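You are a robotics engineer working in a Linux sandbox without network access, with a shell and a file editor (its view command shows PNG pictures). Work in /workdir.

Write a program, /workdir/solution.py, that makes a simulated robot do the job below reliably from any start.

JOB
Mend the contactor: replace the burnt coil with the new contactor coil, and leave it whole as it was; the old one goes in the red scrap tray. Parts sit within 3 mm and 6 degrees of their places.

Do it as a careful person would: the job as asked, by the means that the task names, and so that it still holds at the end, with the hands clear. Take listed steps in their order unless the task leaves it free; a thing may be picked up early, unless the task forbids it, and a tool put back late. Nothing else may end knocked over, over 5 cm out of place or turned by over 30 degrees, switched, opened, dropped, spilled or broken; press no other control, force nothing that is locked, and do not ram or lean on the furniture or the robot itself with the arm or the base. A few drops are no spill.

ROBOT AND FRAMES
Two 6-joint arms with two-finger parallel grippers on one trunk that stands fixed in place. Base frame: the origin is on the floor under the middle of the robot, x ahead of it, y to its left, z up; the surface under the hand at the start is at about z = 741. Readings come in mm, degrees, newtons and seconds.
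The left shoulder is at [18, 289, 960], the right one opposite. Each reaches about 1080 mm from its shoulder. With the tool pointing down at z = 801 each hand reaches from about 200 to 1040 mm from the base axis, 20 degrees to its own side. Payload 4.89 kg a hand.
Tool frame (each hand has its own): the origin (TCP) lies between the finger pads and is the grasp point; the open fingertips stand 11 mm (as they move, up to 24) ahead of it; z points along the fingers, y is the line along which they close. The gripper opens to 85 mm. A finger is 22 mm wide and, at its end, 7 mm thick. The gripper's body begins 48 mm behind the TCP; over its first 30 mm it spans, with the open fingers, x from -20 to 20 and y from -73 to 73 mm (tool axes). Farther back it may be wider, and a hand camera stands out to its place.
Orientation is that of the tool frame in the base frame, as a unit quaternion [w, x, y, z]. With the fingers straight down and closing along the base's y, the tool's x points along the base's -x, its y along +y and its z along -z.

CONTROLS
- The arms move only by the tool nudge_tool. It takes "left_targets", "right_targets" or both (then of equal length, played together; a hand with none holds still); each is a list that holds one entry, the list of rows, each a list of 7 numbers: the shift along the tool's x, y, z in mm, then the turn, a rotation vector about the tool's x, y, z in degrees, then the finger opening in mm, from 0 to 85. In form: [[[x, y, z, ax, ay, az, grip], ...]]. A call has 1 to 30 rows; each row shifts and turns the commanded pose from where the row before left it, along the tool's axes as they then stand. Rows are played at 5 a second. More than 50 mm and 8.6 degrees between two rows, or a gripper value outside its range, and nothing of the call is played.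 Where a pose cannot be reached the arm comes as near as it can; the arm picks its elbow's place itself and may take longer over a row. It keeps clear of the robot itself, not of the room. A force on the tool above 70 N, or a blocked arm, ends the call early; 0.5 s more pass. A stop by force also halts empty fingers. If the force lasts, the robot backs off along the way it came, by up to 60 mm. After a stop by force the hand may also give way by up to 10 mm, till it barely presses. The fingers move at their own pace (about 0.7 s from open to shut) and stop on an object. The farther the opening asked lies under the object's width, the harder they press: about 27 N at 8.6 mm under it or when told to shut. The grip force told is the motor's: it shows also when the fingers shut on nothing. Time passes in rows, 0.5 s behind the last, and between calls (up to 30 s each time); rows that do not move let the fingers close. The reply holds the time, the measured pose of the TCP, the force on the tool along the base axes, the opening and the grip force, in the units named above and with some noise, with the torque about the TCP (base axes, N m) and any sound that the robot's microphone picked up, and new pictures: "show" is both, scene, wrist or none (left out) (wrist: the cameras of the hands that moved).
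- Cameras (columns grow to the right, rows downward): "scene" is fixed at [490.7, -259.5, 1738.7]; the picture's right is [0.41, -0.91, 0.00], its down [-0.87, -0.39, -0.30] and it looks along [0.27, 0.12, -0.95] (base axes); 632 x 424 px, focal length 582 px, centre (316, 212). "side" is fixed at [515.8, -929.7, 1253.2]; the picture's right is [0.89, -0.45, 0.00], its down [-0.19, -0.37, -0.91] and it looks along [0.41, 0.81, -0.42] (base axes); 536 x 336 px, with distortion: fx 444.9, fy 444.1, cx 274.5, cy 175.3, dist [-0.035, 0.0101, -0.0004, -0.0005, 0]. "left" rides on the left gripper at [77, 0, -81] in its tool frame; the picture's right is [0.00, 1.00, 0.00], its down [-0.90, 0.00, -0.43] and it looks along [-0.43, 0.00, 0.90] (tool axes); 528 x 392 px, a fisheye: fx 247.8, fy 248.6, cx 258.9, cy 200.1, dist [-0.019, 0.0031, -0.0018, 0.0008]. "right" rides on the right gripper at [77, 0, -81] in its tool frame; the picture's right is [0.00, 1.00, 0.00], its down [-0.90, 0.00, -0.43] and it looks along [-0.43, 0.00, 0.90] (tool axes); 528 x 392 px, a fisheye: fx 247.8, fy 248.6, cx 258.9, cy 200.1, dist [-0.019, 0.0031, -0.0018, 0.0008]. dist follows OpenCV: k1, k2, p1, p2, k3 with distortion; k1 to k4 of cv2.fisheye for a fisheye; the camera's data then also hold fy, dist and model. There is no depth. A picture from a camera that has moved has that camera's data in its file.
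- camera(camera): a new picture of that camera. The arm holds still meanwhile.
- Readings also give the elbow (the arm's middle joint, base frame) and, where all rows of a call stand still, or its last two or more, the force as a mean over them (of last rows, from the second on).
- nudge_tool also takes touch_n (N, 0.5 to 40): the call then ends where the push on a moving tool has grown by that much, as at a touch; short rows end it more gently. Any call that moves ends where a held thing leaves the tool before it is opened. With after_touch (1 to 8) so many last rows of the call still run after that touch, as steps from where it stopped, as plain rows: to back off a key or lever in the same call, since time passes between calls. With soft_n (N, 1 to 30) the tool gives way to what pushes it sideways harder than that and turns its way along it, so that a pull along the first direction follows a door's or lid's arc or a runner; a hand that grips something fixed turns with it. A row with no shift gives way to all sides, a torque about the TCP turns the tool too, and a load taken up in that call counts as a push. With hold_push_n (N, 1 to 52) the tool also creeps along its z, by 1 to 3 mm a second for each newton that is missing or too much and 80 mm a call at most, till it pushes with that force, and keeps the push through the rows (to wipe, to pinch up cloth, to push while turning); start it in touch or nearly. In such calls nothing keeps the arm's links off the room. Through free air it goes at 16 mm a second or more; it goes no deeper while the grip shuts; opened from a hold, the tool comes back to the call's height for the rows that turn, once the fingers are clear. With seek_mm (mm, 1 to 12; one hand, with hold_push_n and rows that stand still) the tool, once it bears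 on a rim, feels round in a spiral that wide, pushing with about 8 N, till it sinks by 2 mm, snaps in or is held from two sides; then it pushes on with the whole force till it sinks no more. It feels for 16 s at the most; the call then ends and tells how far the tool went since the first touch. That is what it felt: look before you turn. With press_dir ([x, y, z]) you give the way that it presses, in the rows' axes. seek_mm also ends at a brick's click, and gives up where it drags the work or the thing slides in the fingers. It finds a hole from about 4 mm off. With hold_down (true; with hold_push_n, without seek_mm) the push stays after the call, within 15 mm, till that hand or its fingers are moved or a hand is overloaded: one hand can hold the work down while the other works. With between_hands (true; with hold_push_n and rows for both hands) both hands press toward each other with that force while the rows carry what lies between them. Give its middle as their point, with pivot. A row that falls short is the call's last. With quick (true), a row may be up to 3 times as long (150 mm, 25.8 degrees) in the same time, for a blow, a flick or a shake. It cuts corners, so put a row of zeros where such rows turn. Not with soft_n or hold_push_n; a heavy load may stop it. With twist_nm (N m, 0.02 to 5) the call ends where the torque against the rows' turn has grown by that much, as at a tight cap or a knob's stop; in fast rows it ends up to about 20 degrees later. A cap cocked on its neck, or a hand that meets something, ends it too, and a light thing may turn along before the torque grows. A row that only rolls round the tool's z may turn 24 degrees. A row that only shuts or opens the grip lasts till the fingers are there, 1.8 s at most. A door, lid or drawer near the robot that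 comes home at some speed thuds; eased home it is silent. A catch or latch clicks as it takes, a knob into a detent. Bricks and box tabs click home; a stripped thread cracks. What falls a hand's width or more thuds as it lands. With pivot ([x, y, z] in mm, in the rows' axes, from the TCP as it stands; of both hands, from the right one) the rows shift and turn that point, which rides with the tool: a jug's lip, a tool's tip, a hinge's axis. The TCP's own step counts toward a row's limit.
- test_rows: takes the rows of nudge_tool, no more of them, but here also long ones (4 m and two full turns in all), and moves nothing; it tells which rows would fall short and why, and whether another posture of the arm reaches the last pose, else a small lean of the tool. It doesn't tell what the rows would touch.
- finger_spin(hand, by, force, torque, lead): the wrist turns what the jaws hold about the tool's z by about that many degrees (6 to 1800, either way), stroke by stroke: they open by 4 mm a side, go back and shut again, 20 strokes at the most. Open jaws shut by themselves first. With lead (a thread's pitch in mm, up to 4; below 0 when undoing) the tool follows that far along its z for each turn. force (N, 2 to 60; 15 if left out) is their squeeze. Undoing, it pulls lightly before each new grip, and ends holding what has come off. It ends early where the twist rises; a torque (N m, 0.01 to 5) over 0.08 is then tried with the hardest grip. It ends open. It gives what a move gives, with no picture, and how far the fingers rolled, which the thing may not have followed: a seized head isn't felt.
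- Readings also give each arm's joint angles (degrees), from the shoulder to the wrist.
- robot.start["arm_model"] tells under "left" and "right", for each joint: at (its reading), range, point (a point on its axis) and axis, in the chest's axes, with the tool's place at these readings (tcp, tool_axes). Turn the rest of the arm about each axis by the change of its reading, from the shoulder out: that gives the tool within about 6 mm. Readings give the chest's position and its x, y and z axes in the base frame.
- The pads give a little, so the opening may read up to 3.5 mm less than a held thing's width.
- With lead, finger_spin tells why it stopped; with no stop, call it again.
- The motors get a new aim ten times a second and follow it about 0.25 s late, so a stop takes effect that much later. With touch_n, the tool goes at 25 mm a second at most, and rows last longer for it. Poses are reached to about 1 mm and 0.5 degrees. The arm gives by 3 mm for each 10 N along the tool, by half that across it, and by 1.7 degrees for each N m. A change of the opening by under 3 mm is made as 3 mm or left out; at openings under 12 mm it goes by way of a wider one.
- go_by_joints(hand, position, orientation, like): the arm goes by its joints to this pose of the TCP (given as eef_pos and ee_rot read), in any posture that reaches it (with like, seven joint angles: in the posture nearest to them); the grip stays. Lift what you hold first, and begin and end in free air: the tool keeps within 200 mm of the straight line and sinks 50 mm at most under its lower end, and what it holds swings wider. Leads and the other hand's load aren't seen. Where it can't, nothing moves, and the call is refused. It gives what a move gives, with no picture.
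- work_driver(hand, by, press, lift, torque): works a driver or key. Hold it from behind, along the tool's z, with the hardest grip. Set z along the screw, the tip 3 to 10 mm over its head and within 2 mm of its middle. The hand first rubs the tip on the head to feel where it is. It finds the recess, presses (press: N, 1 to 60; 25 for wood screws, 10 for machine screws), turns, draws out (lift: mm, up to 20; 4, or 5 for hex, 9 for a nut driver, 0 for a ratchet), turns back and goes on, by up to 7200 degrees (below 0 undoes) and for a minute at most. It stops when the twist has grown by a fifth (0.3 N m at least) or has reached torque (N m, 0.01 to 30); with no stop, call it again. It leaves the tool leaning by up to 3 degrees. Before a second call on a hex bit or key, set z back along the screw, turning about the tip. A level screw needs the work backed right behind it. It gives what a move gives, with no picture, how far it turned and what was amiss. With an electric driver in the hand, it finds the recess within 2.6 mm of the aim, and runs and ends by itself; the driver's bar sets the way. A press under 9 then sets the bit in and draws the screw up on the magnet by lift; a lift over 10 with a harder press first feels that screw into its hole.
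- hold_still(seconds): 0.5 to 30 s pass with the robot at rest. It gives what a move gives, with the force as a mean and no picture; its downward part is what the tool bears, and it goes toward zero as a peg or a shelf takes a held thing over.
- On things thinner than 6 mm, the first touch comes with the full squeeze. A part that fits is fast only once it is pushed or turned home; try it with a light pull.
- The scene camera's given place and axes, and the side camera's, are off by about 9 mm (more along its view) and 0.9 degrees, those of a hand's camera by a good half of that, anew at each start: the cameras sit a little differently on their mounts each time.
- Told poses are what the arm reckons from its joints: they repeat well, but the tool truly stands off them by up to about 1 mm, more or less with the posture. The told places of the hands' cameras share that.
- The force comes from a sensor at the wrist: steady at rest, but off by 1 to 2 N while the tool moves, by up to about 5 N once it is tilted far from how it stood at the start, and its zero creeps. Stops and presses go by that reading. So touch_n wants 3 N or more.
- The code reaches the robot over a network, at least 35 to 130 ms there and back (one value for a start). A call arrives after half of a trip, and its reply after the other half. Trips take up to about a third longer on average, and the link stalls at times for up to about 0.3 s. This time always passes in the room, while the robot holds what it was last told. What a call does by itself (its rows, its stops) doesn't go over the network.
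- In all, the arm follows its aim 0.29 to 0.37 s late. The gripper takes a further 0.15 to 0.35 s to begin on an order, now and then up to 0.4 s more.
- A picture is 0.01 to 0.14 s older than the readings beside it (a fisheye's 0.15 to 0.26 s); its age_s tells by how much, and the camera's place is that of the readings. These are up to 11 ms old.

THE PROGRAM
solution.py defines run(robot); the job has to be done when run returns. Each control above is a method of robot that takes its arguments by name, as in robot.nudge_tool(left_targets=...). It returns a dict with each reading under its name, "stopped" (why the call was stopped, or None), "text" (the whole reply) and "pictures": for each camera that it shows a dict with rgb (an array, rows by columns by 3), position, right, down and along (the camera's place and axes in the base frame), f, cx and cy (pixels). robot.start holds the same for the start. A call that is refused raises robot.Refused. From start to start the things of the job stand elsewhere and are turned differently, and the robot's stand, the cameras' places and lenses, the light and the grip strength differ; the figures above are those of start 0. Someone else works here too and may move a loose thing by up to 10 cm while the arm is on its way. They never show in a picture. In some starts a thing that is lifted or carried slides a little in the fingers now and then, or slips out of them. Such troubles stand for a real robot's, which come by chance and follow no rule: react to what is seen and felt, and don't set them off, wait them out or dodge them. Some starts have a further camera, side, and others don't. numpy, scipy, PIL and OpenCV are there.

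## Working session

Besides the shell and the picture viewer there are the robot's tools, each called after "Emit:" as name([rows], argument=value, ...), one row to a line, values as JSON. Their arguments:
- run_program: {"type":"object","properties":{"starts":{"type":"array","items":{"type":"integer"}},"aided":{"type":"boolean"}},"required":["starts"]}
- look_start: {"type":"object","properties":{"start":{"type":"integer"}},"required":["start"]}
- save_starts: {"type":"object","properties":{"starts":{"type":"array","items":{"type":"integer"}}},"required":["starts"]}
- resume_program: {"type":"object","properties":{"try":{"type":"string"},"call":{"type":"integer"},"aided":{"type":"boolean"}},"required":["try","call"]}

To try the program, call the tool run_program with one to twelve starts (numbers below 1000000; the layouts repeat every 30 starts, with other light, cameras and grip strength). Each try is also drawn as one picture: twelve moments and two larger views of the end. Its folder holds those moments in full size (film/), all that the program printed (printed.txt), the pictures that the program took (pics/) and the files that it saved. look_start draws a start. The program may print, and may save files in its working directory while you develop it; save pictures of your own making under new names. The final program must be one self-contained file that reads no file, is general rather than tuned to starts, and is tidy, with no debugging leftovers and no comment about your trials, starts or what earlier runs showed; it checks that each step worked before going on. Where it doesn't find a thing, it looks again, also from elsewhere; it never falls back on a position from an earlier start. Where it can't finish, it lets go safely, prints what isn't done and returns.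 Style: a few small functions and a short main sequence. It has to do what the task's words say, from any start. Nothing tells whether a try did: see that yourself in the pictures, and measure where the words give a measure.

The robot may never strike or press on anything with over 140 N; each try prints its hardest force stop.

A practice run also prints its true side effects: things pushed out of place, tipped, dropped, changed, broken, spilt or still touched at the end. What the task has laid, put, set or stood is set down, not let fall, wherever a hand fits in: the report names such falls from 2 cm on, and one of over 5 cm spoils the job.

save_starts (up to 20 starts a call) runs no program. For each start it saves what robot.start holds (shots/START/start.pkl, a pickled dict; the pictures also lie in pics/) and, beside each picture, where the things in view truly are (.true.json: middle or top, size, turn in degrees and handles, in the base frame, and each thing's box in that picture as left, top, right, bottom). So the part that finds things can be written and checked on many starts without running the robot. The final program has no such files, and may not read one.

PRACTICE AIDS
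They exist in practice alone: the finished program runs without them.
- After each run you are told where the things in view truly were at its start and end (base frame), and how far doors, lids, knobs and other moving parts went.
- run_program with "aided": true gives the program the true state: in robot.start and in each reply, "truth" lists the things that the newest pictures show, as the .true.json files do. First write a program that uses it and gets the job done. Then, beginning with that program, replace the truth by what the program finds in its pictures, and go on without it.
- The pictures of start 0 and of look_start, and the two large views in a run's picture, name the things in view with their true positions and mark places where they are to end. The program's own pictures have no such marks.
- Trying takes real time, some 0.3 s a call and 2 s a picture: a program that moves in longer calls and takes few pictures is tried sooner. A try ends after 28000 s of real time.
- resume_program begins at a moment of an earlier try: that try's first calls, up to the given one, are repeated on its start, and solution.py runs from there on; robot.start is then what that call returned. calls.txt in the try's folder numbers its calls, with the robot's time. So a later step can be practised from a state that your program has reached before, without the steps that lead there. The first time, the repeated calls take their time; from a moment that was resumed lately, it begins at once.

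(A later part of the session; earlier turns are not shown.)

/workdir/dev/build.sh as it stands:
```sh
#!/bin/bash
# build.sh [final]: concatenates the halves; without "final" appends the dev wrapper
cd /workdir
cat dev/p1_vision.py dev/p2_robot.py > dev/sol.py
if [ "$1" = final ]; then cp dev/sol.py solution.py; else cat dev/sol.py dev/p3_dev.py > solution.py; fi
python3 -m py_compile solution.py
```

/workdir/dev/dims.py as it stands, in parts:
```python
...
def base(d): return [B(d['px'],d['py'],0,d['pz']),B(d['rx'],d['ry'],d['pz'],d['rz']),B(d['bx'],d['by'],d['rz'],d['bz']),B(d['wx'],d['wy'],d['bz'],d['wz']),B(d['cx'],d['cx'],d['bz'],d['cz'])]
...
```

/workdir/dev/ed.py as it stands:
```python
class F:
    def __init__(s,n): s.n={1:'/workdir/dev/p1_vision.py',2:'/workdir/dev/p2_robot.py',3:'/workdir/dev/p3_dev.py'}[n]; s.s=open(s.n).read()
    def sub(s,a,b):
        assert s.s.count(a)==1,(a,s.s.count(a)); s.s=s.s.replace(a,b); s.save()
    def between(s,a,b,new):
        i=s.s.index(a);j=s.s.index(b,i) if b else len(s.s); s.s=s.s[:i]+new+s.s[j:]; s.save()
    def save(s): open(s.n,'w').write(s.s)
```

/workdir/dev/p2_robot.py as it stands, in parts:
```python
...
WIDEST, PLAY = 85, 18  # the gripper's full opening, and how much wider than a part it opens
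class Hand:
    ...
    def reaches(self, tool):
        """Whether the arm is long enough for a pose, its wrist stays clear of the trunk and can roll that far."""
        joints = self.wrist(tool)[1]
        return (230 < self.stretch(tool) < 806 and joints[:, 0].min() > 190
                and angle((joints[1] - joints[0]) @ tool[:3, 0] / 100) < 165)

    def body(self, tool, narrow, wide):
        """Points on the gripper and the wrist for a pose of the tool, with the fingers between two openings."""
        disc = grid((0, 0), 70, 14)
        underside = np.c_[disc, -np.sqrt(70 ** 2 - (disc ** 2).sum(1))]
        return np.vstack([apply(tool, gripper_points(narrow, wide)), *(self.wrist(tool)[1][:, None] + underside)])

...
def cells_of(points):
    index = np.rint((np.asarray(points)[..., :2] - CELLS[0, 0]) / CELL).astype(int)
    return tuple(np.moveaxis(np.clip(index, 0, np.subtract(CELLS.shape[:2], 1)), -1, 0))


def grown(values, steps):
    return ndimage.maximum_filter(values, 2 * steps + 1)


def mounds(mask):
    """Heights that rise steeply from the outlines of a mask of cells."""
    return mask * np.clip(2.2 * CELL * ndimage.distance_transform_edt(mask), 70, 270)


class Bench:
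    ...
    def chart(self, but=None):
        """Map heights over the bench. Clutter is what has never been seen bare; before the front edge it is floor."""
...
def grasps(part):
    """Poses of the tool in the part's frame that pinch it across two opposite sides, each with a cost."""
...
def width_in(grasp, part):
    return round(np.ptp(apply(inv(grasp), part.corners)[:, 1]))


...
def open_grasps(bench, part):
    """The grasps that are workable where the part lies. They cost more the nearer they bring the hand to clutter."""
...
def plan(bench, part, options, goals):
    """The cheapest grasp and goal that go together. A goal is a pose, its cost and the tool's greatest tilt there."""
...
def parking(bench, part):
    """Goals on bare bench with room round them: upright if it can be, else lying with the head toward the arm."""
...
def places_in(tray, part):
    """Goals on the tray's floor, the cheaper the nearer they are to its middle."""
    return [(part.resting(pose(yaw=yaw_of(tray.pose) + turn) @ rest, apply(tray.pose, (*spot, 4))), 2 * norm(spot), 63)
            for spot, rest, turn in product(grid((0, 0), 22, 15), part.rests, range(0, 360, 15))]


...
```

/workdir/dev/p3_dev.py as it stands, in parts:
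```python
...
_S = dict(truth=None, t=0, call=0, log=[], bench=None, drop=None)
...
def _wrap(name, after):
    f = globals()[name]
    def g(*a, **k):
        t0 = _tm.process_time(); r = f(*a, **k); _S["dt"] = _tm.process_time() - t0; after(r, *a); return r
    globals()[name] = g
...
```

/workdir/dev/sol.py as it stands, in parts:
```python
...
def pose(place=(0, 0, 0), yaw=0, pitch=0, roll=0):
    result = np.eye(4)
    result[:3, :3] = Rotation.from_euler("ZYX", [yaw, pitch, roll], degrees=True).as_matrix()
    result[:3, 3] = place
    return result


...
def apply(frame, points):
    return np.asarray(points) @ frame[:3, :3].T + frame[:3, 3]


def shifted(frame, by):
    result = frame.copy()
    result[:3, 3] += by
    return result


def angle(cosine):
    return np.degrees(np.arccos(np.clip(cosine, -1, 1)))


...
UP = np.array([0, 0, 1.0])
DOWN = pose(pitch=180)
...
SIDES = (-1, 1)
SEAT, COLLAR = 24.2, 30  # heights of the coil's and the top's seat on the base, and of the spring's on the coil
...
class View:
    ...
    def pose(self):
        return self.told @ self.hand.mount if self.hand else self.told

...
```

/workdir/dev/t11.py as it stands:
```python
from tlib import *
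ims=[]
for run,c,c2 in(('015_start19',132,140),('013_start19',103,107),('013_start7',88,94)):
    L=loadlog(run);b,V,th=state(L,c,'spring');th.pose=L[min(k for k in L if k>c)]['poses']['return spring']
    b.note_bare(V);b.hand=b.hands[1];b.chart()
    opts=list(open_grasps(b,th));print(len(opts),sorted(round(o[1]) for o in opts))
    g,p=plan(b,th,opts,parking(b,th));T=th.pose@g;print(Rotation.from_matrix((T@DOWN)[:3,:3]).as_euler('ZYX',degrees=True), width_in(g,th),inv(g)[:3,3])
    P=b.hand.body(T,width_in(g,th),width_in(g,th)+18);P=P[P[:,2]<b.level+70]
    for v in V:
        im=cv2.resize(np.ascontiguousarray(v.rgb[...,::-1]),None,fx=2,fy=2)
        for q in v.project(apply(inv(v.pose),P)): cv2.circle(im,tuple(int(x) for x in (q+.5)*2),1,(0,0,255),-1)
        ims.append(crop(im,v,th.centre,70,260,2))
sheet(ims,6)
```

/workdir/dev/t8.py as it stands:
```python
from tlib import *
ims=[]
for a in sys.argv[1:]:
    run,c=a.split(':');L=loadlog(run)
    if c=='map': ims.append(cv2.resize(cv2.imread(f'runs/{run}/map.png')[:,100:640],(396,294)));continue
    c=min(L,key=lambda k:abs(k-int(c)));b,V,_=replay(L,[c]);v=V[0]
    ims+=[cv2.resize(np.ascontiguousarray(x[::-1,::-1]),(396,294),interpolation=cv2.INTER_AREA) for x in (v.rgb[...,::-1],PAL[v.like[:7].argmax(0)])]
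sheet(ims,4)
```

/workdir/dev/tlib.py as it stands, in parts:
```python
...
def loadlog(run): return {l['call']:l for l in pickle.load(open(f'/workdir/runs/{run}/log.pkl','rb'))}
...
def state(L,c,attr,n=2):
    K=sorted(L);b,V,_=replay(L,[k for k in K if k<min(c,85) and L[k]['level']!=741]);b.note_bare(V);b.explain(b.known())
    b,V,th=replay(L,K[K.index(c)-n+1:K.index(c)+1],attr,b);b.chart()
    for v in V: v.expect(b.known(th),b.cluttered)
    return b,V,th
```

View /workdir/dev/m1.png

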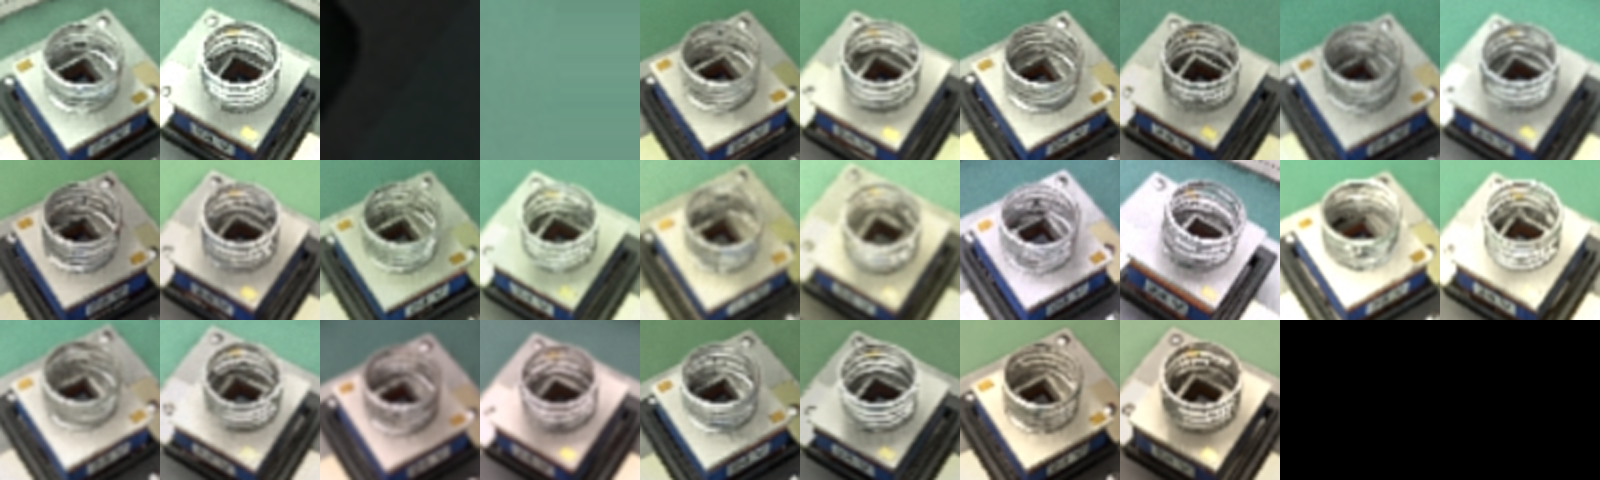

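```bash
cd /workdir/dev && sed -i 's/^    b.note_bare(V);b.hand/    th.pose=th.pose@pose(yaw=180*(th.pose[2,0]>0))\n    b.note_bare(V);b.hand/' t11.py && sed -i 's/^        ims.append(crop/        C=CELLS[(b.room==0)\&(norm(CELLS-th.centre[:2],axis=2)<70)]\n        for q in v.project(apply(inv(v.pose),np.c_[C,np.full(len(C),b.level)])): cv2.circle(im,tuple(int(x) for x in (q+.5)*2),1,(255,0,0),-1)\n        ims.append(crop/' t11.py && python3 t11.py
```

```text
15 [59, 59, 74, 74, 74, 74, 74, 94, 94, 94, 94, 94, 94, 105, 115]
[-108.5   15.     0. ] 20 [ 0. 10. 13.]
20 [50, 50, 57, 57, 66, 74, 74, 74, 74, 74, 81, 81, 94, 94, 94, 94, 94, 94, 101, 101]
[-36.   0.   0.] 20 [ 0. 10. 13.]
20 [3, 13, 27, 27, 33, 37, 37, 74, 81, 83, 83, 94, 94, 94, 94, 94, 105, 115, 116, 126]
[ 42.1 -30.    0. ] 30 [-11.3  -0.   25.5]
```

View /workdir/dev/m1.png

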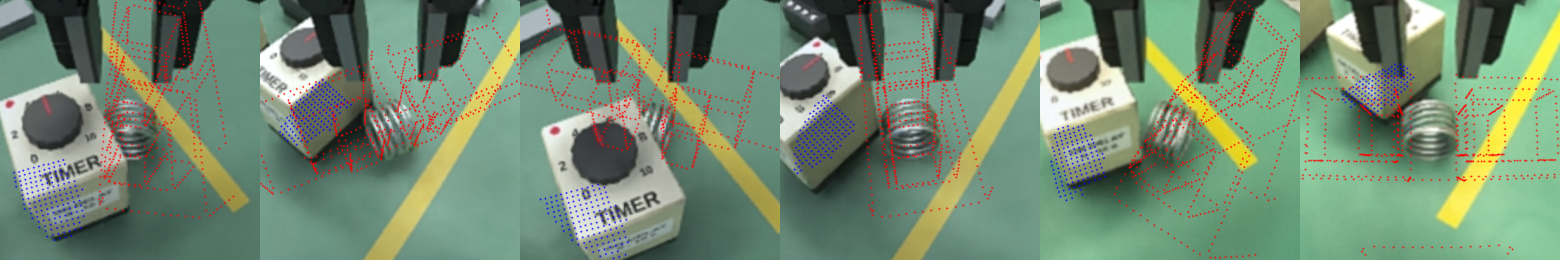

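```bash
cd /workdir/dev && python3 - <<'E'
from ed import F
f=F(2)
f.sub("mounds(grown(covered & ~floor, 1))","grown(mounds(covered & ~floor), 2)")
f.sub(".min(initial=15)",".min(initial=27)")
f.sub("(15 - room) ** 2","(27 - room) ** 2")
f.sub("hand.width < width + 6","hand.width < width + 2.5")
E
./build.sh; python3 t11.py
```

```text
13 [171, 171, 175, 175, 218, 218, 218, 218, 218, 238, 238, 275, 275]
[-108.5   30.    -0. ] 20 [ 0. 10. 24.]
19 [102, 102, 107, 107, 107, 107, 107, 111, 111, 114, 114, 127, 127, 264, 264, 288, 288, 308, 308]
[-36.  15.   0.] 20 [ 0. 10. 19.]
16 [158, 185, 195, 209, 209, 218, 219, 219, 231, 231, 238, 238, 249, 288, 299, 299]
[ 42.1 -30.    0. ] 30 [-11.3  -0.   25.5]
```

View /workdir/dev/m1.png

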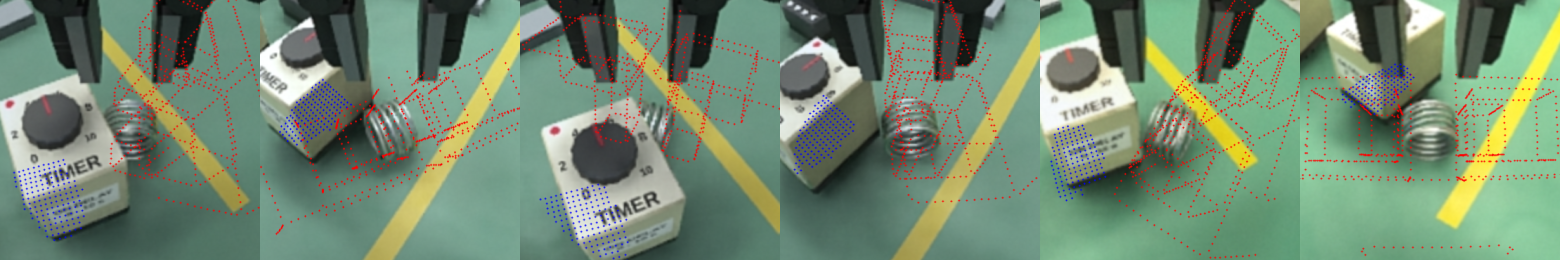

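Emit:
run_program(starts=[11,14,19,15,16], aided=true)

```text
start 11: the program ran to its end; ended at 1006 s after 375 calls; force stops 0; side effects: cr spring on the floor; picture: runs/016_start11/film.png
truly, at the start (base frame, mm): contactor coil middle [551.0, -243.0, 760.0], turned -9.0 degrees; contactor top middle [701.0, -430.0, 807.0], turned -92.0 degrees; scrap top [695.0, -580.0, 747.0], turned -95.0 degrees; plug-in timer middle [643.0, -70.0, 777.0], turned -85.0 degrees; plug-in timer middle [640.0, -157.0, 777.0], turned -100.0 degrees; red scrap tray middle [695.0, -580.0, 757.0], turned -95.0 degrees; auxiliary contact block middle [733.0, -75.0, 761.0], turned -101.0 degrees
truly, at the end (base frame, mm): contactor coil middle [701.0, -429.0, 784.0], turned -92.0 degrees; contactor top middle [520.0, -410.0, 783.0], turned -92.0 degrees; burnt coil middle [727.0, -552.0, 764.0], turned -95.0 degrees; scrap top [696.0, -580.0, 747.0], turned -96.0 degrees; plug-in timer middle [640.0, -157.0, 777.0], turned -100.0 degrees; plug-in timer middle [643.0, -70.0, 777.0], turned -85.0 degrees; auxiliary contact block middle [733.0, -75.0, 761.0], turned -101.0 degrees; duct cover middle [803.0, -126.0, 749.0], turned -89.0 degrees; duct cover middle [871.0, -129.0, 749.0], turned -94.0 degrees; red scrap tray middle [696.0, -580.0, 757.0], turned -96.0 degrees

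start 14: the program ran to its end; ended at 513 s after 243 calls; force stops 0; side effects: none; picture: runs/016_start14/film.png
truly, at the start (base frame, mm): contactor coil middle [629.0, -336.0, 765.0], turned 46.0 degrees; contactor top middle [596.0, -459.0, 812.0], turned -91.0 degrees; scrap top [594.0, -609.0, 752.0], turned -94.0 degrees; plug-in timer middle [530.0, -100.0, 781.0], turned -84.0 degrees; auxiliary contact block middle [620.0, -103.0, 766.0], turned -100.0 degrees; plug-in timer middle [529.0, -188.0, 781.0], turned -99.0 degrees; duct cover middle [691.0, -152.0, 754.0], turned -88.0 degrees; duct cover middle [759.0, -153.0, 754.0], turned -93.0 degrees; red scrap tray middle [594.0, -609.0, 762.0], turned -94.0 degrees; leaflet middle [924.0, 116.0, 880.0], turned -91.0 degrees
truly, at the end (base frame, mm): contactor coil middle [596.0, -458.0, 789.0], turned -91.0 degrees; contactor top middle [596.0, -459.0, 812.0], turned -91.0 degrees; burnt coil middle [592.0, -608.0, 769.0], turned -95.0 degrees; scrap top [594.0, -609.0, 752.0], turned -94.0 degrees; red scrap tray middle [594.0, -609.0, 762.0], turned -94.0 degrees; leaflet middle [826.0, -521.0, 880.0], turned -77.0 degrees; plug-in timer middle [529.0, -188.0, 781.0], turned -99.0 degrees; duct cover middle [691.0, -152.0, 754.0], turned -88.0 degrees; fuse cartridge middle [676.0, 460.0, 773.0], turned -91.0 degrees; fuse cartridge middle [679.0, 396.0, 773.0], turned -91.0 degrees; duct cover middle [759.0, -153.0, 754.0], turned -93.0 degrees; plug-in timer middle [530.0, -100.0, 781.0], turned -84.0 degrees; auxiliary contact block middle [620.0, -103.0, 766.0], turned -100.0 degrees; fuse cartridge middle [674.0, 332.0, 773.0], turned -91.0 degrees

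start 19: the program ran to its end; ended at 593 s after 265 calls; force stops 0; side effects: none; picture: runs/016_start19/film.png
truly, at the start (base frame, mm): contactor coil middle [922.0, -248.0, 755.0], turned 47.0 degrees; contactor top middle [790.0, -244.0, 802.0], turned -76.0 degrees; scrap top [826.0, -389.0, 742.0], turned -79.0 degrees; plug-in timer middle [634.0, 87.0, 771.0], turned -69.0 degrees; plug-in timer middle [656.0, 1.0, 771.0], turned -84.0 degrees; auxiliary contact block middle [722.0, 106.0, 756.0], turned -85.0 degrees; duct cover middle [804.0, 77.0, 744.0], turned -73.0 degrees; red scrap tray middle [826.0, -389.0, 752.0], turned -79.0 degrees
truly, at the end (base frame, mm): contactor coil middle [789.0, -243.0, 779.0], turned -76.0 degrees; contactor top middle [790.0, -244.0, 802.0], turned -77.0 degrees; burnt coil middle [826.0, -389.0, 764.0], turned -109.0 degrees; scrap top [826.0, -389.0, 742.0], turned -79.0 degrees; red scrap tray middle [826.0, -389.0, 752.0], turned -79.0 degrees; leaflet middle [1084.0, -235.0, 871.0], turned -71.0 degrees; plug-in timer middle [656.0, 1.0, 771.0], turned -84.0 degrees; duct cover middle [804.0, 77.0, 744.0], turned -73.0 degrees; fuse cartridge middle [664.0, 541.0, 763.0], turned -76.0 degrees; fuse cartridge middle [652.0, 604.0, 763.0], turned -76.0 degrees; duct cover middle [870.0, 93.0, 744.0], turned -78.0 degrees; plug-in timer middle [634.0, 87.0, 771.0], turned -69.0 degrees; auxiliary contact block middle [722.0, 106.0, 756.0], turned -85.0 degrees; fuse cartridge middle [633.0, 665.0, 763.0], turned -76.0 degrees

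start 15: the program ran to its end; ended at 499 s after 215 calls; force stops 0; side effects: none; picture: runs/016_start15/film.png
truly, at the start (base frame, mm): contactor coil middle [649.0, -224.0, 753.0], turned -12.0 degrees; contactor top middle [735.0, -370.0, 800.0], turned -89.0 degrees; scrap top [738.0, -520.0, 740.0], turned -92.0 degrees; plug-in timer middle [656.0, -102.0, 770.0], turned -97.0 degrees; plug-in timer middle [654.0, -14.0, 770.0], turned -82.0 degrees; auxiliary contact block middle [744.0, -14.0, 754.0], turned -98.0 degrees; duct cover middle [817.0, -60.0, 742.0], turned -86.0 degrees; red scrap tray middle [738.0, -520.0, 750.0], turned -92.0 degrees; duct cover middle [885.0, -58.0, 742.0], turned -91.0 degrees
truly, at the end (base frame, mm): contactor coil middle [649.0, -224.0, 753.0], turned -12.0 degrees; return spring middle [632.0, -454.0, 746.0], turned -107.0 degrees; contactor top middle [555.0, -370.0, 776.0], turned -89.0 degrees; burnt coil middle [748.0, -461.0, 753.0], turned 137.0 degrees; scrap top [738.0, -547.0, 740.0], turned -87.0 degrees; red scrap tray middle [738.0, -547.0, 750.0], turned -87.0 degrees; leaflet middle [962.0, -391.0, 869.0], turned -78.0 degrees; plug-in timer middle [656.0, -102.0, 770.0], turned -97.0 degrees

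start 16: the program ran to its end; ended at 632 s after 280 calls; force stops 0; side effects: none; picture: runs/016_start16/film.png
truly, at the start (base frame, mm): contactor coil middle [664.0, -236.0, 761.0], turned -47.0 degrees; contactor top middle [612.0, -380.0, 808.0], turned -87.0 degrees; scrap top [620.0, -530.0, 748.0], turned -90.0 degrees; red scrap tray middle [620.0, -530.0, 758.0], turned -90.0 degrees; plug-in timer middle [521.0, -26.0, 778.0], turned -80.0 degrees; plug-in timer middle [526.0, -114.0, 778.0], turned -95.0 degrees; auxiliary contact block middle [611.0, -23.0, 762.0], turned -96.0 degrees; duct cover middle [685.0, -67.0, 750.0], turned -84.0 degrees; leaflet middle [873.0, -502.0, 877.0], turned -96.0 degrees
truly, at the end (base frame, mm): contactor coil middle [613.0, -380.0, 785.0], turned -87.0 degrees; contactor top middle [612.0, -380.0, 808.0], turned -87.0 degrees; burnt coil middle [630.0, -535.0, 765.0], turned 94.0 degrees; scrap top [630.0, -536.0, 748.0], turned -85.0 degrees; red scrap tray middle [630.0, -536.0, 758.0], turned -85.0 degrees; leaflet middle [873.0, -502.0, 877.0], turned -96.0 degrees; plug-in timer middle [526.0, -114.0, 778.0], turned -95.0 degrees; fuse cartridge middle [635.0, 479.0, 769.0], turned -87.0 degrees; fuse cartridge middle [628.0, 542.0, 769.0], turned -87.0 degrees; fuse cartridge middle [635.0, 415.0, 769.0], turned -87.0 degrees; duct cover middle [685.0, -67.0, 750.0], turned -84.0 degrees; duct cover middle [753.0, -64.0, 750.0], turned -89.0 degrees; plug-in timer middle [521.0, -26.0, 778.0], turned -80.0 degrees; auxiliary contact block middle [611.0, -23.0, 762.0], turned -96.0 degrees
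```

```bash
cd /workdir && N=0 python3 dev/sm.py 016 | grep .
```

```text
016_start11 FAIL [375 1006s] end, cpu 352 feet 0.2 0.2 -0.5 24.1 low new 0.98 tray 0.97 top 0.94 spring 0.94 burnt 0.69
016_start14 OK [243 513s] end, cpu 107 feet -0.2 4.2 0.3 24.0 54.0 25.5 low new 0.94 tray 0.98 top 0.88 spring 0.56 burnt 0.77
016_start15 FAIL [215 499s] end, cpu 158 feet 0.2 low new 1.13 tray 0.97 top 0.84 spring 0.87 burnt 0.69
016_start16 OK [280 632s] end, cpu 174 feet 1.0 -0.0 4.1 24.1 53.9 25.3 low new 0.98 tray 1.00 top 0.89 spring 0.67 burnt 0.87
016_start19 OK [265 593s] end, cpu 168 feet -1.4 3.7 23.9 55.8 25.5 low new 1.05 tray 1.06 top 0.94 spring 0.58 burnt 0.85
```

```bash
cd /workdir && N=30 python3 dev/sm.py 016_start15 | cut -c1-150 | sed -n '/INJECT burnt/,$p' | head -7; grep -E "INJECT|Stopped" runs/016_start11/printed.txt | cut -c1-100; grep -E "has moved|missed|did not|does not" runs/016*/printed.txt | sort | uniq -c; python3 dev/t8.py 016_start15:200 016_start15:map 016_start11:map
```

```text
    [136 328s] INJECT burnt coil foot [ 2. -42. 64.]
    [141 335s] confirm True [0.85, 0.97, 0.97] scrap tray at [ 737. -547. 751.] yaw -178 tilt 0 | err [-0.7 0.3 1. ] yaw 179.0 truetilt 0
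    [150 366s] confirm True [-0.06, 0.98, 0.94] burnt coil at [ 747. -461. 754.] yaw -133 tilt 180 | err [-1.3 -0.2 1.1] yaw 0.3 truetilt 180
    Trying again: there is no way to move the burnt coil.
    [154 386s] confirm True [1.03, 1.03] scrap tray at [ 738. -547. 751.] yaw -177 tilt 0 | err [-0.4 0.3 1. ] yaw 179.7 truetilt 0
    [158 393s] confirm True [1.05, 1.0] burnt coil at [ 747. -461. 754.] yaw -133 tilt 180 | err [-0.7 -0.3 1.1] yaw -0.4 truetilt 180
    Trying again: there is no way to move the burnt coil.
[49 131s] INJECT contactor top foot [-56.   6.  89.]
[153 359s] INJECT burnt coil foot [  -5. -123.   63.]
[181 440s] INJECT new coil foot [-149.  187.   15.]
[233 554s] INJECT return spring foot [-59. -36.  72.]
Stopped: the return spring was not found. Not done: put the spring and the top back.
```

View /workdir/dev/m1.png

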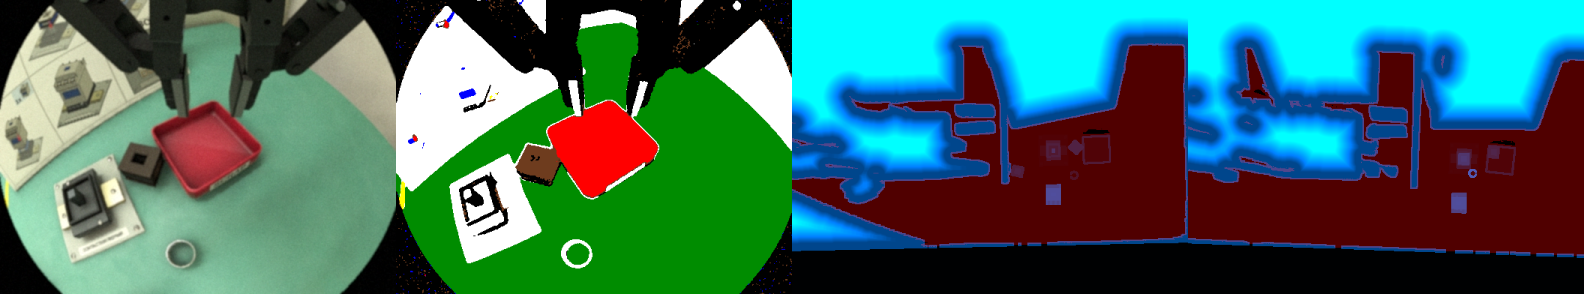

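```bash
cd /workdir/dev && python3 - <<'E'
from ed import F
f=F(2)
f.between("    jaws = [(pose(part.grip","def width_in",'''    asides = (0, -10, 10)
    jaws = [(pose(part.grip * UP, turn), 25 if turn % 180 else turn / 18, (0, 6), asides[:1] if part.wiry else asides)
            for turn in range(0, 360, 30 if part.wiry else 90)]
    jaws += [(pose(part.middle, roll=90 * i), 50, (0, 6, 11), asides) for i in SIDES if part.radius < WIDEST / 2]
    for frame, cost, backs, sideways in jaws:
        for lean, back, aside in product(range(-180, 180, 15), backs, sideways):
            grasp = frame @ pose(pitch=lean) @ DOWN
            stand_off = max(part.stand_off, -apply(inv(grasp), part.corners)[:, 2].min() - 19) + back
            yield grasp @ pose((aside, 0, -stand_off)), cost + 4 * back + 8 * abs(aside)


''')
f=F(3)
f.sub('DROPS = {"contactor top": 1, "new coil": 1, "burnt coil": 1, "return spring": 1}','DROPS = False')
f.sub('_wrap("best_fit", _merit)','_wrap("best_fit", _merit)\n_wrap("match", lambda r, *a: _S["m"].__setitem__(-1, round(float(r[1]), 2)))')
E
./build.sh; cat > t11.py <<'E'
from tlib import *
L=loadlog('016_start15');b,V,th=state(L,158,'burnt');b.hand=b.hands[1]
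t0=time.time();opts=list(open_grasps(b,th));print(len(opts),sorted(round(o[1]) for o in opts))
g,p=plan(b,th,opts,places_in(b.tray,th)+parking(b,th));T=th.pose@g;print(Rotation.from_matrix((T@DOWN)[:3,:3]).as_euler('ZYX',degrees=True), width_in(g,th),inv(g)[:3,3],p[:3,3],time.time()-t0)
th.pose=shifted(b.base.pose,SEAT*UP);t0=time.time();opts=list(open_grasps(b,th));plan(b,th,opts,places_in(b.tray,th)+parking(b,th));print(len(opts),time.time()-t0)
E
python3 t11.py
```

```text
0 []Traceback (most recent call last):
  File "/workdir/dev/t11.py", line 4, in <module>
    g,p=plan(b,th,opts,places_in(b.tray,th)+parking(b,th));T=th.pose@g;print(Rotation.from_matrix((T@DOWN)[:3,:3]).as_euler('ZYX',degrees=True), width_in(g,th),inv(g)[:3,3],p[:3,3],time.time()-t0)
        ~~~~^^^^^^^^^^^^^^^^^^^^^^^^^^^^^^^^^^^^^^^^^^^^^^
  File "/workdir/dev/sol.py", line 910, in plan
    raise Setback(f"there is no way to move the {part.name}")
sol.Setback: there is no way to move the burnt coil
```

```bash
cd /workdir/dev && cat > t14.py <<'E'
from tlib import *
L=loadlog('016_start15');b,V,th=state(L,158,'burnt');b.hand=b.hands[1];b.chart(th);print(th.pose[:3,3],b.level,b.base.pose[:3,3],b.tray.pose[:3,3])
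R=[]
for g,c in grasps(th):
    T=th.pose@g;w=width_in(g,th)
    if angle(-T[2,2])<63 and abs(T[2,1])<.6:
        P=b.hand.body(T,w,w+18);d=P[:,2]-b.level-b.heights[cells_of(P)];i=d.argmin();R.append((d[i],c,b.hand.reaches(T),angle(-T[2,2]),P[i],b.heights[cells_of(P[i])],apply(inv(T),P[i])))
for r in sorted(R,key=lambda r:-r[0])[:12:2]: print(*[np.round(x,1) for x in r])
E
python3 t14.py
```

```text
[ 746.7 -461.2  771.2] 737.0497691580734 [ 734.4 -369.9  737. ] [ 737.6 -546.7  737. ]Traceback (most recent call last):
    return bound(*args, **kwds)
numpy._core._exceptions._UFuncOutputCastingError: Cannot cast ufunc 'multiply' output from dtype('float64') to dtype('bool') with casting rule 'same_kind'

During handling of the above exception, another exception occurred:

Traceback (most recent call last):
  File "/workdir/dev/t14.py", line 8, in <module>
    for r in sorted(R,key=lambda r:-r[0])[:12:2]: print(*[np.round(x,1) for x in r])
                                                          ~~~~~~~~^^^^^
numpy._core._exceptions._UFuncOutputCastingError: Cannot cast ufunc 'multiply' output from dtype('float64') to dtype('bool') with casting rule 'same_kind'
```

```bash
cd /workdir/dev && sed -i 's/b.hand.reaches(T),/1.*b.hand.reaches(T),/' t14.py && python3 t14.py 2>&1 | tail -6
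```

```text
-0.1 114.0 1.0 30.0 [ 734.6 -424.   747.5] 10.5 [-11.   34.2  23. ]
-3.8 114.0 1.0 15.0 [ 774.1 -486.1  761.3] 28.0 [ 11.  -37.   20.1]
-3.8 129 1.0 15.0 [ 720.  -489.7  761.3] 28.0 [-11.  -39.   20.1]
-3.9 114.0 1.0 0.0 [ 773.2 -487.1  761.2] 28.0 [ 11.  -37.   20.1]
-4.0 129 1.0 30.0 [ 719.1 -488.8  761. ] 28.0 [-11.  -39.   20.1]
-4.3 129 1.0 45.0 [ 748.3 -398.   764. ] 31.3 [ 14.   47.5 -10. ]
```

```bash
cd /workdir/dev && python3 - <<'E'
from ed import F
f=F(2)
f.between("    asides = (0, -10, 10)","def width_in",'''    on_flats = list(product((0, 6, 11), (0, -10, 10)))
    jaws = [(pose(part.grip * UP, turn), 25 if turn % 180 else turn / 18, [(0, 0), (6, 0)] if part.wiry else on_flats)
            for turn in range(0, 360, 30 if part.wiry else 90)]
    jaws += [(pose(part.middle, roll=90 * i), 50, on_flats) for i in SIDES if part.radius < WIDEST / 2]
    for frame, cost, offsets in jaws:
        for lean, (back, aside) in product(range(-180, 180, 15), offsets):
            grasp = frame @ pose(pitch=lean) @ DOWN
            stand_off = max(part.stand_off, -apply(inv(grasp), part.corners)[:, 2].min() - 19) + back
            yield grasp @ pose((aside, 0, -stand_off)), cost + 0.7 * (back ** 2 + aside ** 2)


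''')
f.sub("WIDEST, PLAY = 85, 18  # the gripper's full opening, and how much wider than a part it opens\n","WIDEST, SLACK = 85, 18  # the gripper's full opening, and how much wider than a part it opens as a rule\n")
f.sub('self.mount, self.opening, self.heard = np.eye(4), WIDEST, ""','self.mount, self.opening, self.slack, self.heard = np.eye(4), WIDEST, SLACK, ""')
f.sub("width, width + PLAY)","width, width + bench.hand.slack)")
f.sub("width_in(grasp, part) + PLAY","width_in(grasp, part) + bench.hand.slack")
f.s=f.s.replace("+ PLAY","+ hand.slack");f.save()
f.sub('''    for _ in range(10):
        try:''','''    for attempt in range(12):
        hand.slack = max(8, SLACK - 2 * attempt)
        try:''')
f.sub('''"""Move a part to one of the goals, by way of the bench if it has to be turned, until it is seen to be there."""''','''"""Move a part to one of the goals, by way of the bench if it has to be turned, until it is seen to be there.

    With each attempt the fingers open less, so that they get into tighter places.
    """''')
E
./build.sh; sed -i 's/^t0=time.time();opts/b.hand.slack=10;t0=time.time();opts/' t11.py; python3 t11.py
```

```text
39 [70, 80, 80, 95, 95, 95, 95, 95, 95, 95, 95, 105, 105, 105, 110, 110, 110, 110, 120, 120, 120, 120, 120, 120, 155, 165, 165, 165, 180, 180, 180, 180, 180, 180, 180, 180, 394, 417, 419]
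[-132.7    0.     0. ] 40 [-10.   0.   4.] [ 737.6 -546.7  775.2] 1.1862645149230957
140 3.3339593410491943
```

Emit:
run_program(starts=[47,48,50,52,53,54,55,57])

```text
start 47: the program ran to its end; ended at 546 s after 249 calls; force stops 0; side effects: none; picture: runs/017_start47/film.png
truly, at the start (base frame, mm): contactor coil middle [704.0, -116.0, 753.0], turned 146.0 degrees; contactor top middle [807.0, -284.0, 800.0], turned -76.0 degrees; scrap top [844.0, -429.0, 740.0], turned -79.0 degrees; plug-in timer middle [648.0, 45.0, 770.0], turned -69.0 degrees; plug-in timer middle [670.0, -40.0, 770.0], turned -84.0 degrees; auxiliary contact block middle [736.0, 66.0, 754.0], turned -85.0 degrees; duct cover middle [818.0, 37.0, 742.0], turned -73.0 degrees; duct cover middle [884.0, 54.0, 742.0], turned -78.0 degrees
truly, at the end (base frame, mm): contactor coil middle [806.0, -284.0, 777.0], turned -76.0 degrees; contactor top middle [807.0, -284.0, 800.0], turned -76.0 degrees; burnt coil middle [843.0, -429.0, 757.0], turned -79.0 degrees; scrap top [844.0, -429.0, 740.0], turned -79.0 degrees; red scrap tray middle [844.0, -429.0, 750.0], turned -79.0 degrees; leaflet middle [1069.0, -300.0, 869.0], turned -55.0 degrees; plug-in timer middle [670.0, -40.0, 770.0], turned -84.0 degrees; duct cover middle [818.0, 37.0, 742.0], turned -73.0 degrees; fuse cartridge middle [673.0, 500.0, 761.0], turned -76.0 degrees; fuse cartridge middle [661.0, 563.0, 761.0], turned -76.0 degrees; fuse cartridge middle [641.0, 624.0, 761.0], turned -76.0 degrees; duct cover middle [884.0, 54.0, 742.0], turned -78.0 degrees; plug-in timer middle [648.0, 45.0, 770.0], turned -69.0 degrees; auxiliary contact block middle [736.0, 66.0, 754.0],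 turned -85.0 degrees

start 48: the program ran to its end; ended at 381 s after 193 calls; force stops 0; side effects: none; picture: runs/017_start48/film.png
truly, at the start (base frame, mm): contactor coil middle [610.0, -278.0, 766.0], turned 72.0 degrees; contactor top middle [805.0, -284.0, 813.0], turned -82.0 degrees; scrap top [825.0, -433.0, 753.0], turned -85.0 degrees; plug-in timer middle [698.0, -26.0, 782.0], turned -90.0 degrees; plug-in timer middle [686.0, 61.0, 782.0], turned -75.0 degrees; auxiliary contact block middle [775.0, 71.0, 767.0], turned -91.0 degrees; duct cover middle [853.0, 33.0, 755.0], turned -79.0 degrees
truly, at the end (base frame, mm): contactor coil middle [804.0, -284.0, 790.0], turned -82.0 degrees; contactor top middle [805.0, -284.0, 813.0], turned -82.0 degrees; burnt coil middle [825.0, -433.0, 770.0], turned -85.0 degrees; scrap top [825.0, -433.0, 753.0], turned -85.0 degrees; leaflet middle [1013.0, -328.0, 882.0], turned -87.0 degrees; red scrap tray middle [825.0, -433.0, 763.0], turned -85.0 degrees; plug-in timer middle [698.0, -26.0, 782.0], turned -90.0 degrees; duct cover middle [853.0, 33.0, 755.0], turned -79.0 degrees; duct cover middle [921.0, 42.0, 755.0], turned -84.0 degrees; plug-in timer middle [686.0, 61.0, 782.0], turned -75.0 degrees; auxiliary contact block middle [775.0, 71.0, 767.0], turned -91.0 degrees

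start 50: the program ran to its end; ended at 445 s after 201 calls; force stops 0; side effects: none; picture: runs/017_start50/film.png
truly, at the start (base frame, mm): contactor coil middle [565.0, -335.0, 752.0], turned -161.0 degrees; contactor top middle [626.0, -526.0, 799.0], turned -101.0 degrees; scrap top [599.0, -674.0, 739.0], turned -104.0 degrees; plug-in timer middle [621.0, -161.0, 768.0], turned -94.0 degrees; plug-in timer middle [605.0, -248.0, 768.0], turned -109.0 degrees; auxiliary contact block middle [709.0, -180.0, 753.0], turned -110.0 degrees; duct cover middle [771.0, -240.0, 741.0], turned -98.0 degrees
truly, at the end (base frame, mm): contactor coil middle [626.0, -526.0, 776.0], turned -101.0 degrees; contactor top middle [626.0, -526.0, 799.0], turned -101.0 degrees; burnt coil middle [600.0, -674.0, 756.0], turned -104.0 degrees; scrap top [599.0, -674.0, 739.0], turned -104.0 degrees; red scrap tray middle [599.0, -674.0, 749.0], turned -104.0 degrees; leaflet middle [934.0, -534.0, 867.0], turned -97.0 degrees; plug-in timer middle [605.0, -248.0, 768.0], turned -109.0 degrees; duct cover middle [771.0, -240.0, 741.0], turned -98.0 degrees; duct cover middle [838.0, -253.0, 741.0], turned -103.0 degrees; plug-in timer middle [621.0, -161.0, 768.0], turned -94.0 degrees; auxiliary contact block middle [709.0, -180.0, 753.0], turned -110.0 degrees

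start 52: the program ran to its end; ended at 386 s after 199 calls; force stops 0; side effects: none; picture: runs/017_start52/film.png
truly, at the start (base frame, mm): contactor coil middle [917.0, -115.0, 757.0], turned 141.0 degrees; contactor top middle [835.0, -182.0, 804.0], turned -76.0 degrees; scrap top [872.0, -327.0, 744.0], turned -79.0 degrees; plug-in timer middle [677.0, 147.0, 773.0], turned -69.0 degrees; plug-in timer middle [699.0, 62.0, 773.0], turned -84.0 degrees; auxiliary contact block middle [765.0, 168.0, 758.0], turned -85.0 degrees; duct cover middle [847.0, 139.0, 746.0], turned -73.0 degrees; duct cover middle [913.0, 156.0, 746.0], turned -78.0 degrees
truly, at the end (base frame, mm): contactor coil middle [835.0, -182.0, 781.0], turned -76.0 degrees; contactor top middle [835.0, -182.0, 804.0], turned -76.0 degrees; burnt coil middle [870.0, -327.0, 761.0], turned -79.0 degrees; scrap top [872.0, -327.0, 744.0], turned -79.0 degrees; red scrap tray middle [872.0, -327.0, 754.0], turned -79.0 degrees; leaflet middle [1117.0, -147.0, 873.0], turned -74.0 degrees; plug-in timer middle [699.0, 62.0, 773.0], turned -84.0 degrees; duct cover middle [847.0, 139.0, 746.0], turned -73.0 degrees; duct cover middle [913.0, 156.0, 746.0], turned -78.0 degrees; plug-in timer middle [677.0, 147.0, 773.0], turned -69.0 degrees; auxiliary contact block middle [765.0, 168.0, 758.0], turned -85.0 degrees; fuse cartridge middle [703.0, 602.0, 765.0], turned -76.0 degrees; fuse cartridge middle [691.0, 665.0, 765.0], turned -76.0 degrees

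start 53: the program ran to its end; ended at 813 s after 418 calls; force stops 0; side effects: none; picture: runs/017_start53/film.png
truly, at the start (base frame, mm): contactor coil middle [707.0, -195.0, 748.0], turned 35.0 degrees; contactor top middle [770.0, -306.0, 795.0], turned -83.0 degrees; scrap top [787.0, -455.0, 735.0], turned -86.0 degrees; plug-in timer middle [657.0, 41.0, 764.0], turned -76.0 degrees; plug-in timer middle [667.0, -46.0, 764.0], turned -91.0 degrees; auxiliary contact block middle [747.0, 50.0, 749.0], turned -92.0 degrees; duct cover middle [824.0, 10.0, 737.0], turned -80.0 degrees; duct cover middle [892.0, 18.0, 737.0], turned -85.0 degrees; red scrap tray middle [787.0, -455.0, 745.0], turned -86.0 degrees
truly, at the end (base frame, mm): contactor coil middle [769.0, -307.0, 772.0], turned 97.0 degrees; return spring middle [770.0, -308.0, 799.0], turned -83.0 degrees; contactor top middle [591.0, -336.0, 770.0], turned -84.0 degrees; burnt coil middle [787.0, -455.0, 752.0], turned -87.0 degrees; scrap top [787.0, -455.0, 735.0], turned -86.0 degrees; red scrap tray middle [787.0, -455.0, 745.0], turned -86.0 degrees; plug-in timer middle [667.0, -46.0, 764.0], turned -91.0 degrees; plug-in timer middle [657.0, 41.0, 764.0], turned -76.0 degrees; leaflet middle [997.0, -316.0, 863.0], turned -96.0 degrees

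start 54: the program ran to its end; ended at 447 s after 213 calls; force stops 0; side effects: none; picture: runs/017_start54/film.png
truly, at the start (base frame, mm): contactor coil middle [764.0, -204.0, 750.0], turned 16.0 degrees; contactor top middle [775.0, -381.0, 797.0], turned -84.0 degrees; scrap top [790.0, -530.0, 737.0], turned -87.0 degrees; plug-in timer middle [668.0, -32.0, 767.0], turned -77.0 degrees; plug-in timer middle [677.0, -119.0, 767.0], turned -92.0 degrees; auxiliary contact block middle [758.0, -25.0, 751.0], turned -93.0 degrees; duct cover middle [834.0, -65.0, 739.0], turned -81.0 degrees; red scrap tray middle [790.0, -530.0, 747.0], turned -87.0 degrees
truly, at the end (base frame, mm): contactor coil middle [774.0, -381.0, 774.0], turned -84.0 degrees; contactor top middle [775.0, -381.0, 797.0], turned -84.0 degrees; burnt coil middle [790.0, -530.0, 754.0], turned -87.0 degrees; scrap top [790.0, -530.0, 737.0], turned -87.0 degrees; leaflet middle [969.0, -362.0, 866.0], turned -85.0 degrees; red scrap tray middle [790.0, -530.0, 747.0], turned -87.0 degrees; plug-in timer middle [677.0, -119.0, 767.0], turned -92.0 degrees; duct cover middle [834.0, -65.0, 739.0], turned -81.0 degrees; duct cover middle [902.0, -59.0, 739.0], turned -86.0 degrees; plug-in timer middle [668.0, -32.0, 767.0], turned -77.0 degrees; auxiliary contact block middle [758.0, -25.0, 751.0], turned -93.0 degrees

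start 55: the program ran to its end; ended at 396 s after 192 calls; force stops 0; side effects: none; picture: runs/017_start55/film.png
truly, at the start (base frame, mm): contactor coil middle [529.0, -209.0, 747.0], turned -159.0 degrees; contactor top middle [578.0, -388.0, 794.0], turned -90.0 degrees; scrap top [577.0, -538.0, 734.0], turned -93.0 degrees; red scrap tray middle [577.0, -538.0, 744.0], turned -93.0 degrees; plug-in timer middle [509.0, -29.0, 763.0], turned -83.0 degrees; plug-in timer middle [508.0, -117.0, 763.0], turned -98.0 degrees; auxiliary contact block middle [599.0, -32.0, 748.0], turned -99.0 degrees; duct cover middle [671.0, -81.0, 736.0], turned -87.0 degrees; duct cover middle [739.0, -81.0, 736.0], turned -92.0 degrees; leaflet middle [866.0, -395.0, 863.0], turned -83.0 degrees
truly, at the end (base frame, mm): contactor coil middle [577.0, -388.0, 771.0], turned -90.0 degrees; contactor top middle [578.0, -388.0, 794.0], turned -90.0 degrees; burnt coil middle [578.0, -538.0, 751.0], turned -94.0 degrees; scrap top [577.0, -538.0, 734.0], turned -93.0 degrees; red scrap tray middle [577.0, -538.0, 744.0], turned -93.0 degrees; leaflet middle [866.0, -395.0, 863.0], turned -83.0 degrees; plug-in timer middle [508.0, -117.0, 763.0], turned -98.0 degrees; duct cover middle [671.0, -81.0, 736.0], turned -87.0 degrees; fuse cartridge middle [654.0, 468.0, 755.0], turned -90.0 degrees; fuse cartridge middle [650.0, 532.0, 755.0], turned -90.0 degrees; fuse cartridge middle [649.0, 404.0, 755.0], turned -90.0 degrees; duct cover middle [739.0, -81.0, 736.0], turned -92.0 degrees; plug-in timer middle [509.0, -29.0, 763.0], turned -83.0 degrees; auxiliary contact block middle [599.0, -32.0, 748.0], turned -99.0 degrees

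start 57: the program ran to its end; ended at 518 s after 228 calls; force stops 0; side effects: none; picture: runs/017_start57/film.png
truly, at the start (base frame, mm): contactor coil middle [782.0, 20.0, 748.0], turned 98.0 degrees; contactor top middle [819.0, -191.0, 795.0], turned -76.0 degrees; scrap top [855.0, -337.0, 735.0], turned -79.0 degrees; plug-in timer middle [684.0, 54.0, 765.0], turned -84.0 degrees; plug-in timer middle [663.0, 139.0, 765.0], turned -69.0 degrees; red scrap tray middle [855.0, -337.0, 745.0], turned -79.0 degrees; auxiliary contact block middle [750.0, 159.0, 749.0], turned -85.0 degrees; duct cover middle [832.0, 130.0, 737.0], turned -73.0 degrees
truly, at the end (base frame, mm): contactor coil middle [818.0, -191.0, 772.0], turned -76.0 degrees; contactor top middle [819.0, -191.0, 795.0], turned -76.0 degrees; burnt coil middle [855.0, -336.0, 752.0], turned -79.0 degrees; scrap top [855.0, -337.0, 735.0], turned -79.0 degrees; leaflet middle [1014.0, -187.0, 864.0], turned -73.0 degrees; red scrap tray middle [855.0, -337.0, 745.0], turned -79.0 degrees; plug-in timer middle [684.0, 54.0, 765.0], turned -84.0 degrees; duct cover middle [832.0, 130.0, 737.0], turned -73.0 degrees; duct cover middle [898.0, 146.0, 737.0], turned -78.0 degrees; plug-in timer middle [663.0, 139.0, 765.0], turned -69.0 degrees; auxiliary contact block middle [750.0, 159.0, 749.0], turned -85.0 degrees; fuse cartridge middle [691.0, 593.0, 756.0], turned -76.0 degrees; fuse cartridge middle [679.0, 656.0, 756.0], turned -76.0 degrees
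```

```bash
cd /workdir && N=5 python3 dev/sm.py 017 | grep . | cut -c1-150
```

```text
017_start47 OK [249 546s] end, cpu 133 feet -0.3 4.3 26.4 53.8 -0.4 25.7 low new 0.95 tray 0.98 top 0.83 spring 0.65 burnt 0.76
    [67 165s] !! ['stopped in row 12 (right hand): the held thing left the tool; the commanded pose is now the measured one'] [-0.2, 0.4, 0.1]
    Trying again: the return spring slipped out.
    [77 188s] confirm True [-0.76, 1.35, 1.35] return spring at [ 794. -169. 747.] yaw -0 tilt 0
    [117 265s] plan 147 tool [-124. 15.] [14. 15.] to [ 807. -285. 761.7] tilt 0
    [175 373s] !! ['heard: thud', 'stopped in row 5 (right hand): the held thing left the tool; the commanded pose is now the measured one'] [0.1, 0.7
017_start48 OK [193 381s] end, cpu 82 feet -0.1 0.0 4.2 24.0 54.0 25.0 low new 0.93 tray 0.94 top 0.78 spring 0.63 burnt 0.68
017_start50 OK [201 445s] end, cpu 108 feet -3.0 0.3 4.1 24.0 53.9 24.8 low new 0.88 tray 1.00 top 0.81 spring 0.52 burnt 0.74
    [130 307s] plan 70 tool [-69. 15.] [-11. 15.] to [ 625.6 -526. 758.9] tilt 0
017_start52 OK [199 386s] end, cpu 80 feet -0.1 0.1 4.2 24.1 53.9 25.1 low new 0.92 tray 0.94 top 0.83 spring 0.62 burnt 0.80
    [119 242s] plan 62 tool [142. 30.] [-76. 30.] to [ 834.7 -181.2 764. ] tilt 0
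017_start53 FAIL [418 813s] end, cpu 124 feet -0.2 0.2 4.2 -0.3 3.2 25.8 27.5 58.2 26.9 0.6 27.0 0.0 26.7 0.6 low new 0.80 tray 0.96 top 0.74 spring 0
    [24 76s] confirm True [1.01, 1.08, 1.07] new coil at [ 707. -195. 744.] yaw -55 tilt 180
    [125 259s] confirm True [1.12, 1.09] new coil at [ 707. -194. 743.] yaw -55 tilt 180
    [125 259s] plan 115 tool [-55. 45.] [127. -45.] to [ 649.9 -559.8 752.6] tilt 90
    [146 304s] confirm True [0.99, 0.98] new coil at [ 639. -546. 753.] yaw 127 tilt 90
    [146 304s] plan 264 tool [-53. -45.] [-143. 45.] to [ 559.7 -206. 730.7] tilt 0
017_start54 OK [213 447s] end, cpu 111 feet -0.1 -0.0 4.4 23.9 53.8 25.4 low new 1.03 tray 1.05 top 0.79 spring 0.58 burnt 0.79
    [26 81s] label new coil 0.005
    Trying again: the new coil has moved.
    [132 300s] confirm True [-0.6, 1.23, 1.21] new coil at [ 812. -259. 752.] yaw 106 tilt 0
    [132 300s] plan 44 tool [-164. 15.] [96. 15.] to [ 774.7 -380.3 758.8] tilt 0
017_start55 OK [192 396s] end, cpu 83 feet -0.2 0.3 4.1 24.1 53.9 25.2 low new 0.96 tray 1.03 top 0.88 spring 0.64 burnt 0.79
017_start57 OK [228 518s] end, cpu 148 feet 0.1 0.2 4.3 24.1 54.2 25.0 low new 0.87 tray 0.97 top 0.74 spring 0.58 burnt 0.72
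    [25 77s] confirm False [0.49, 0.6, 0.59] new coil at [ 930. -286. 807.] yaw 108 tilt 153
    [25 77s] confirm False [] new coil at [ 930. -286. 807.] yaw 108 tilt 153
    [35 122s] confirm False [0.51, 1.18, 1.18] new coil at [781. 19. 744.] yaw 8 tilt 179
    [35 122s] confirm False [] new coil at [781. 19. 744.] yaw 8 tilt 179
    [35 122s] search False [] 69s new coil at [781. 19. 744.] yaw 8 tilt 179
```

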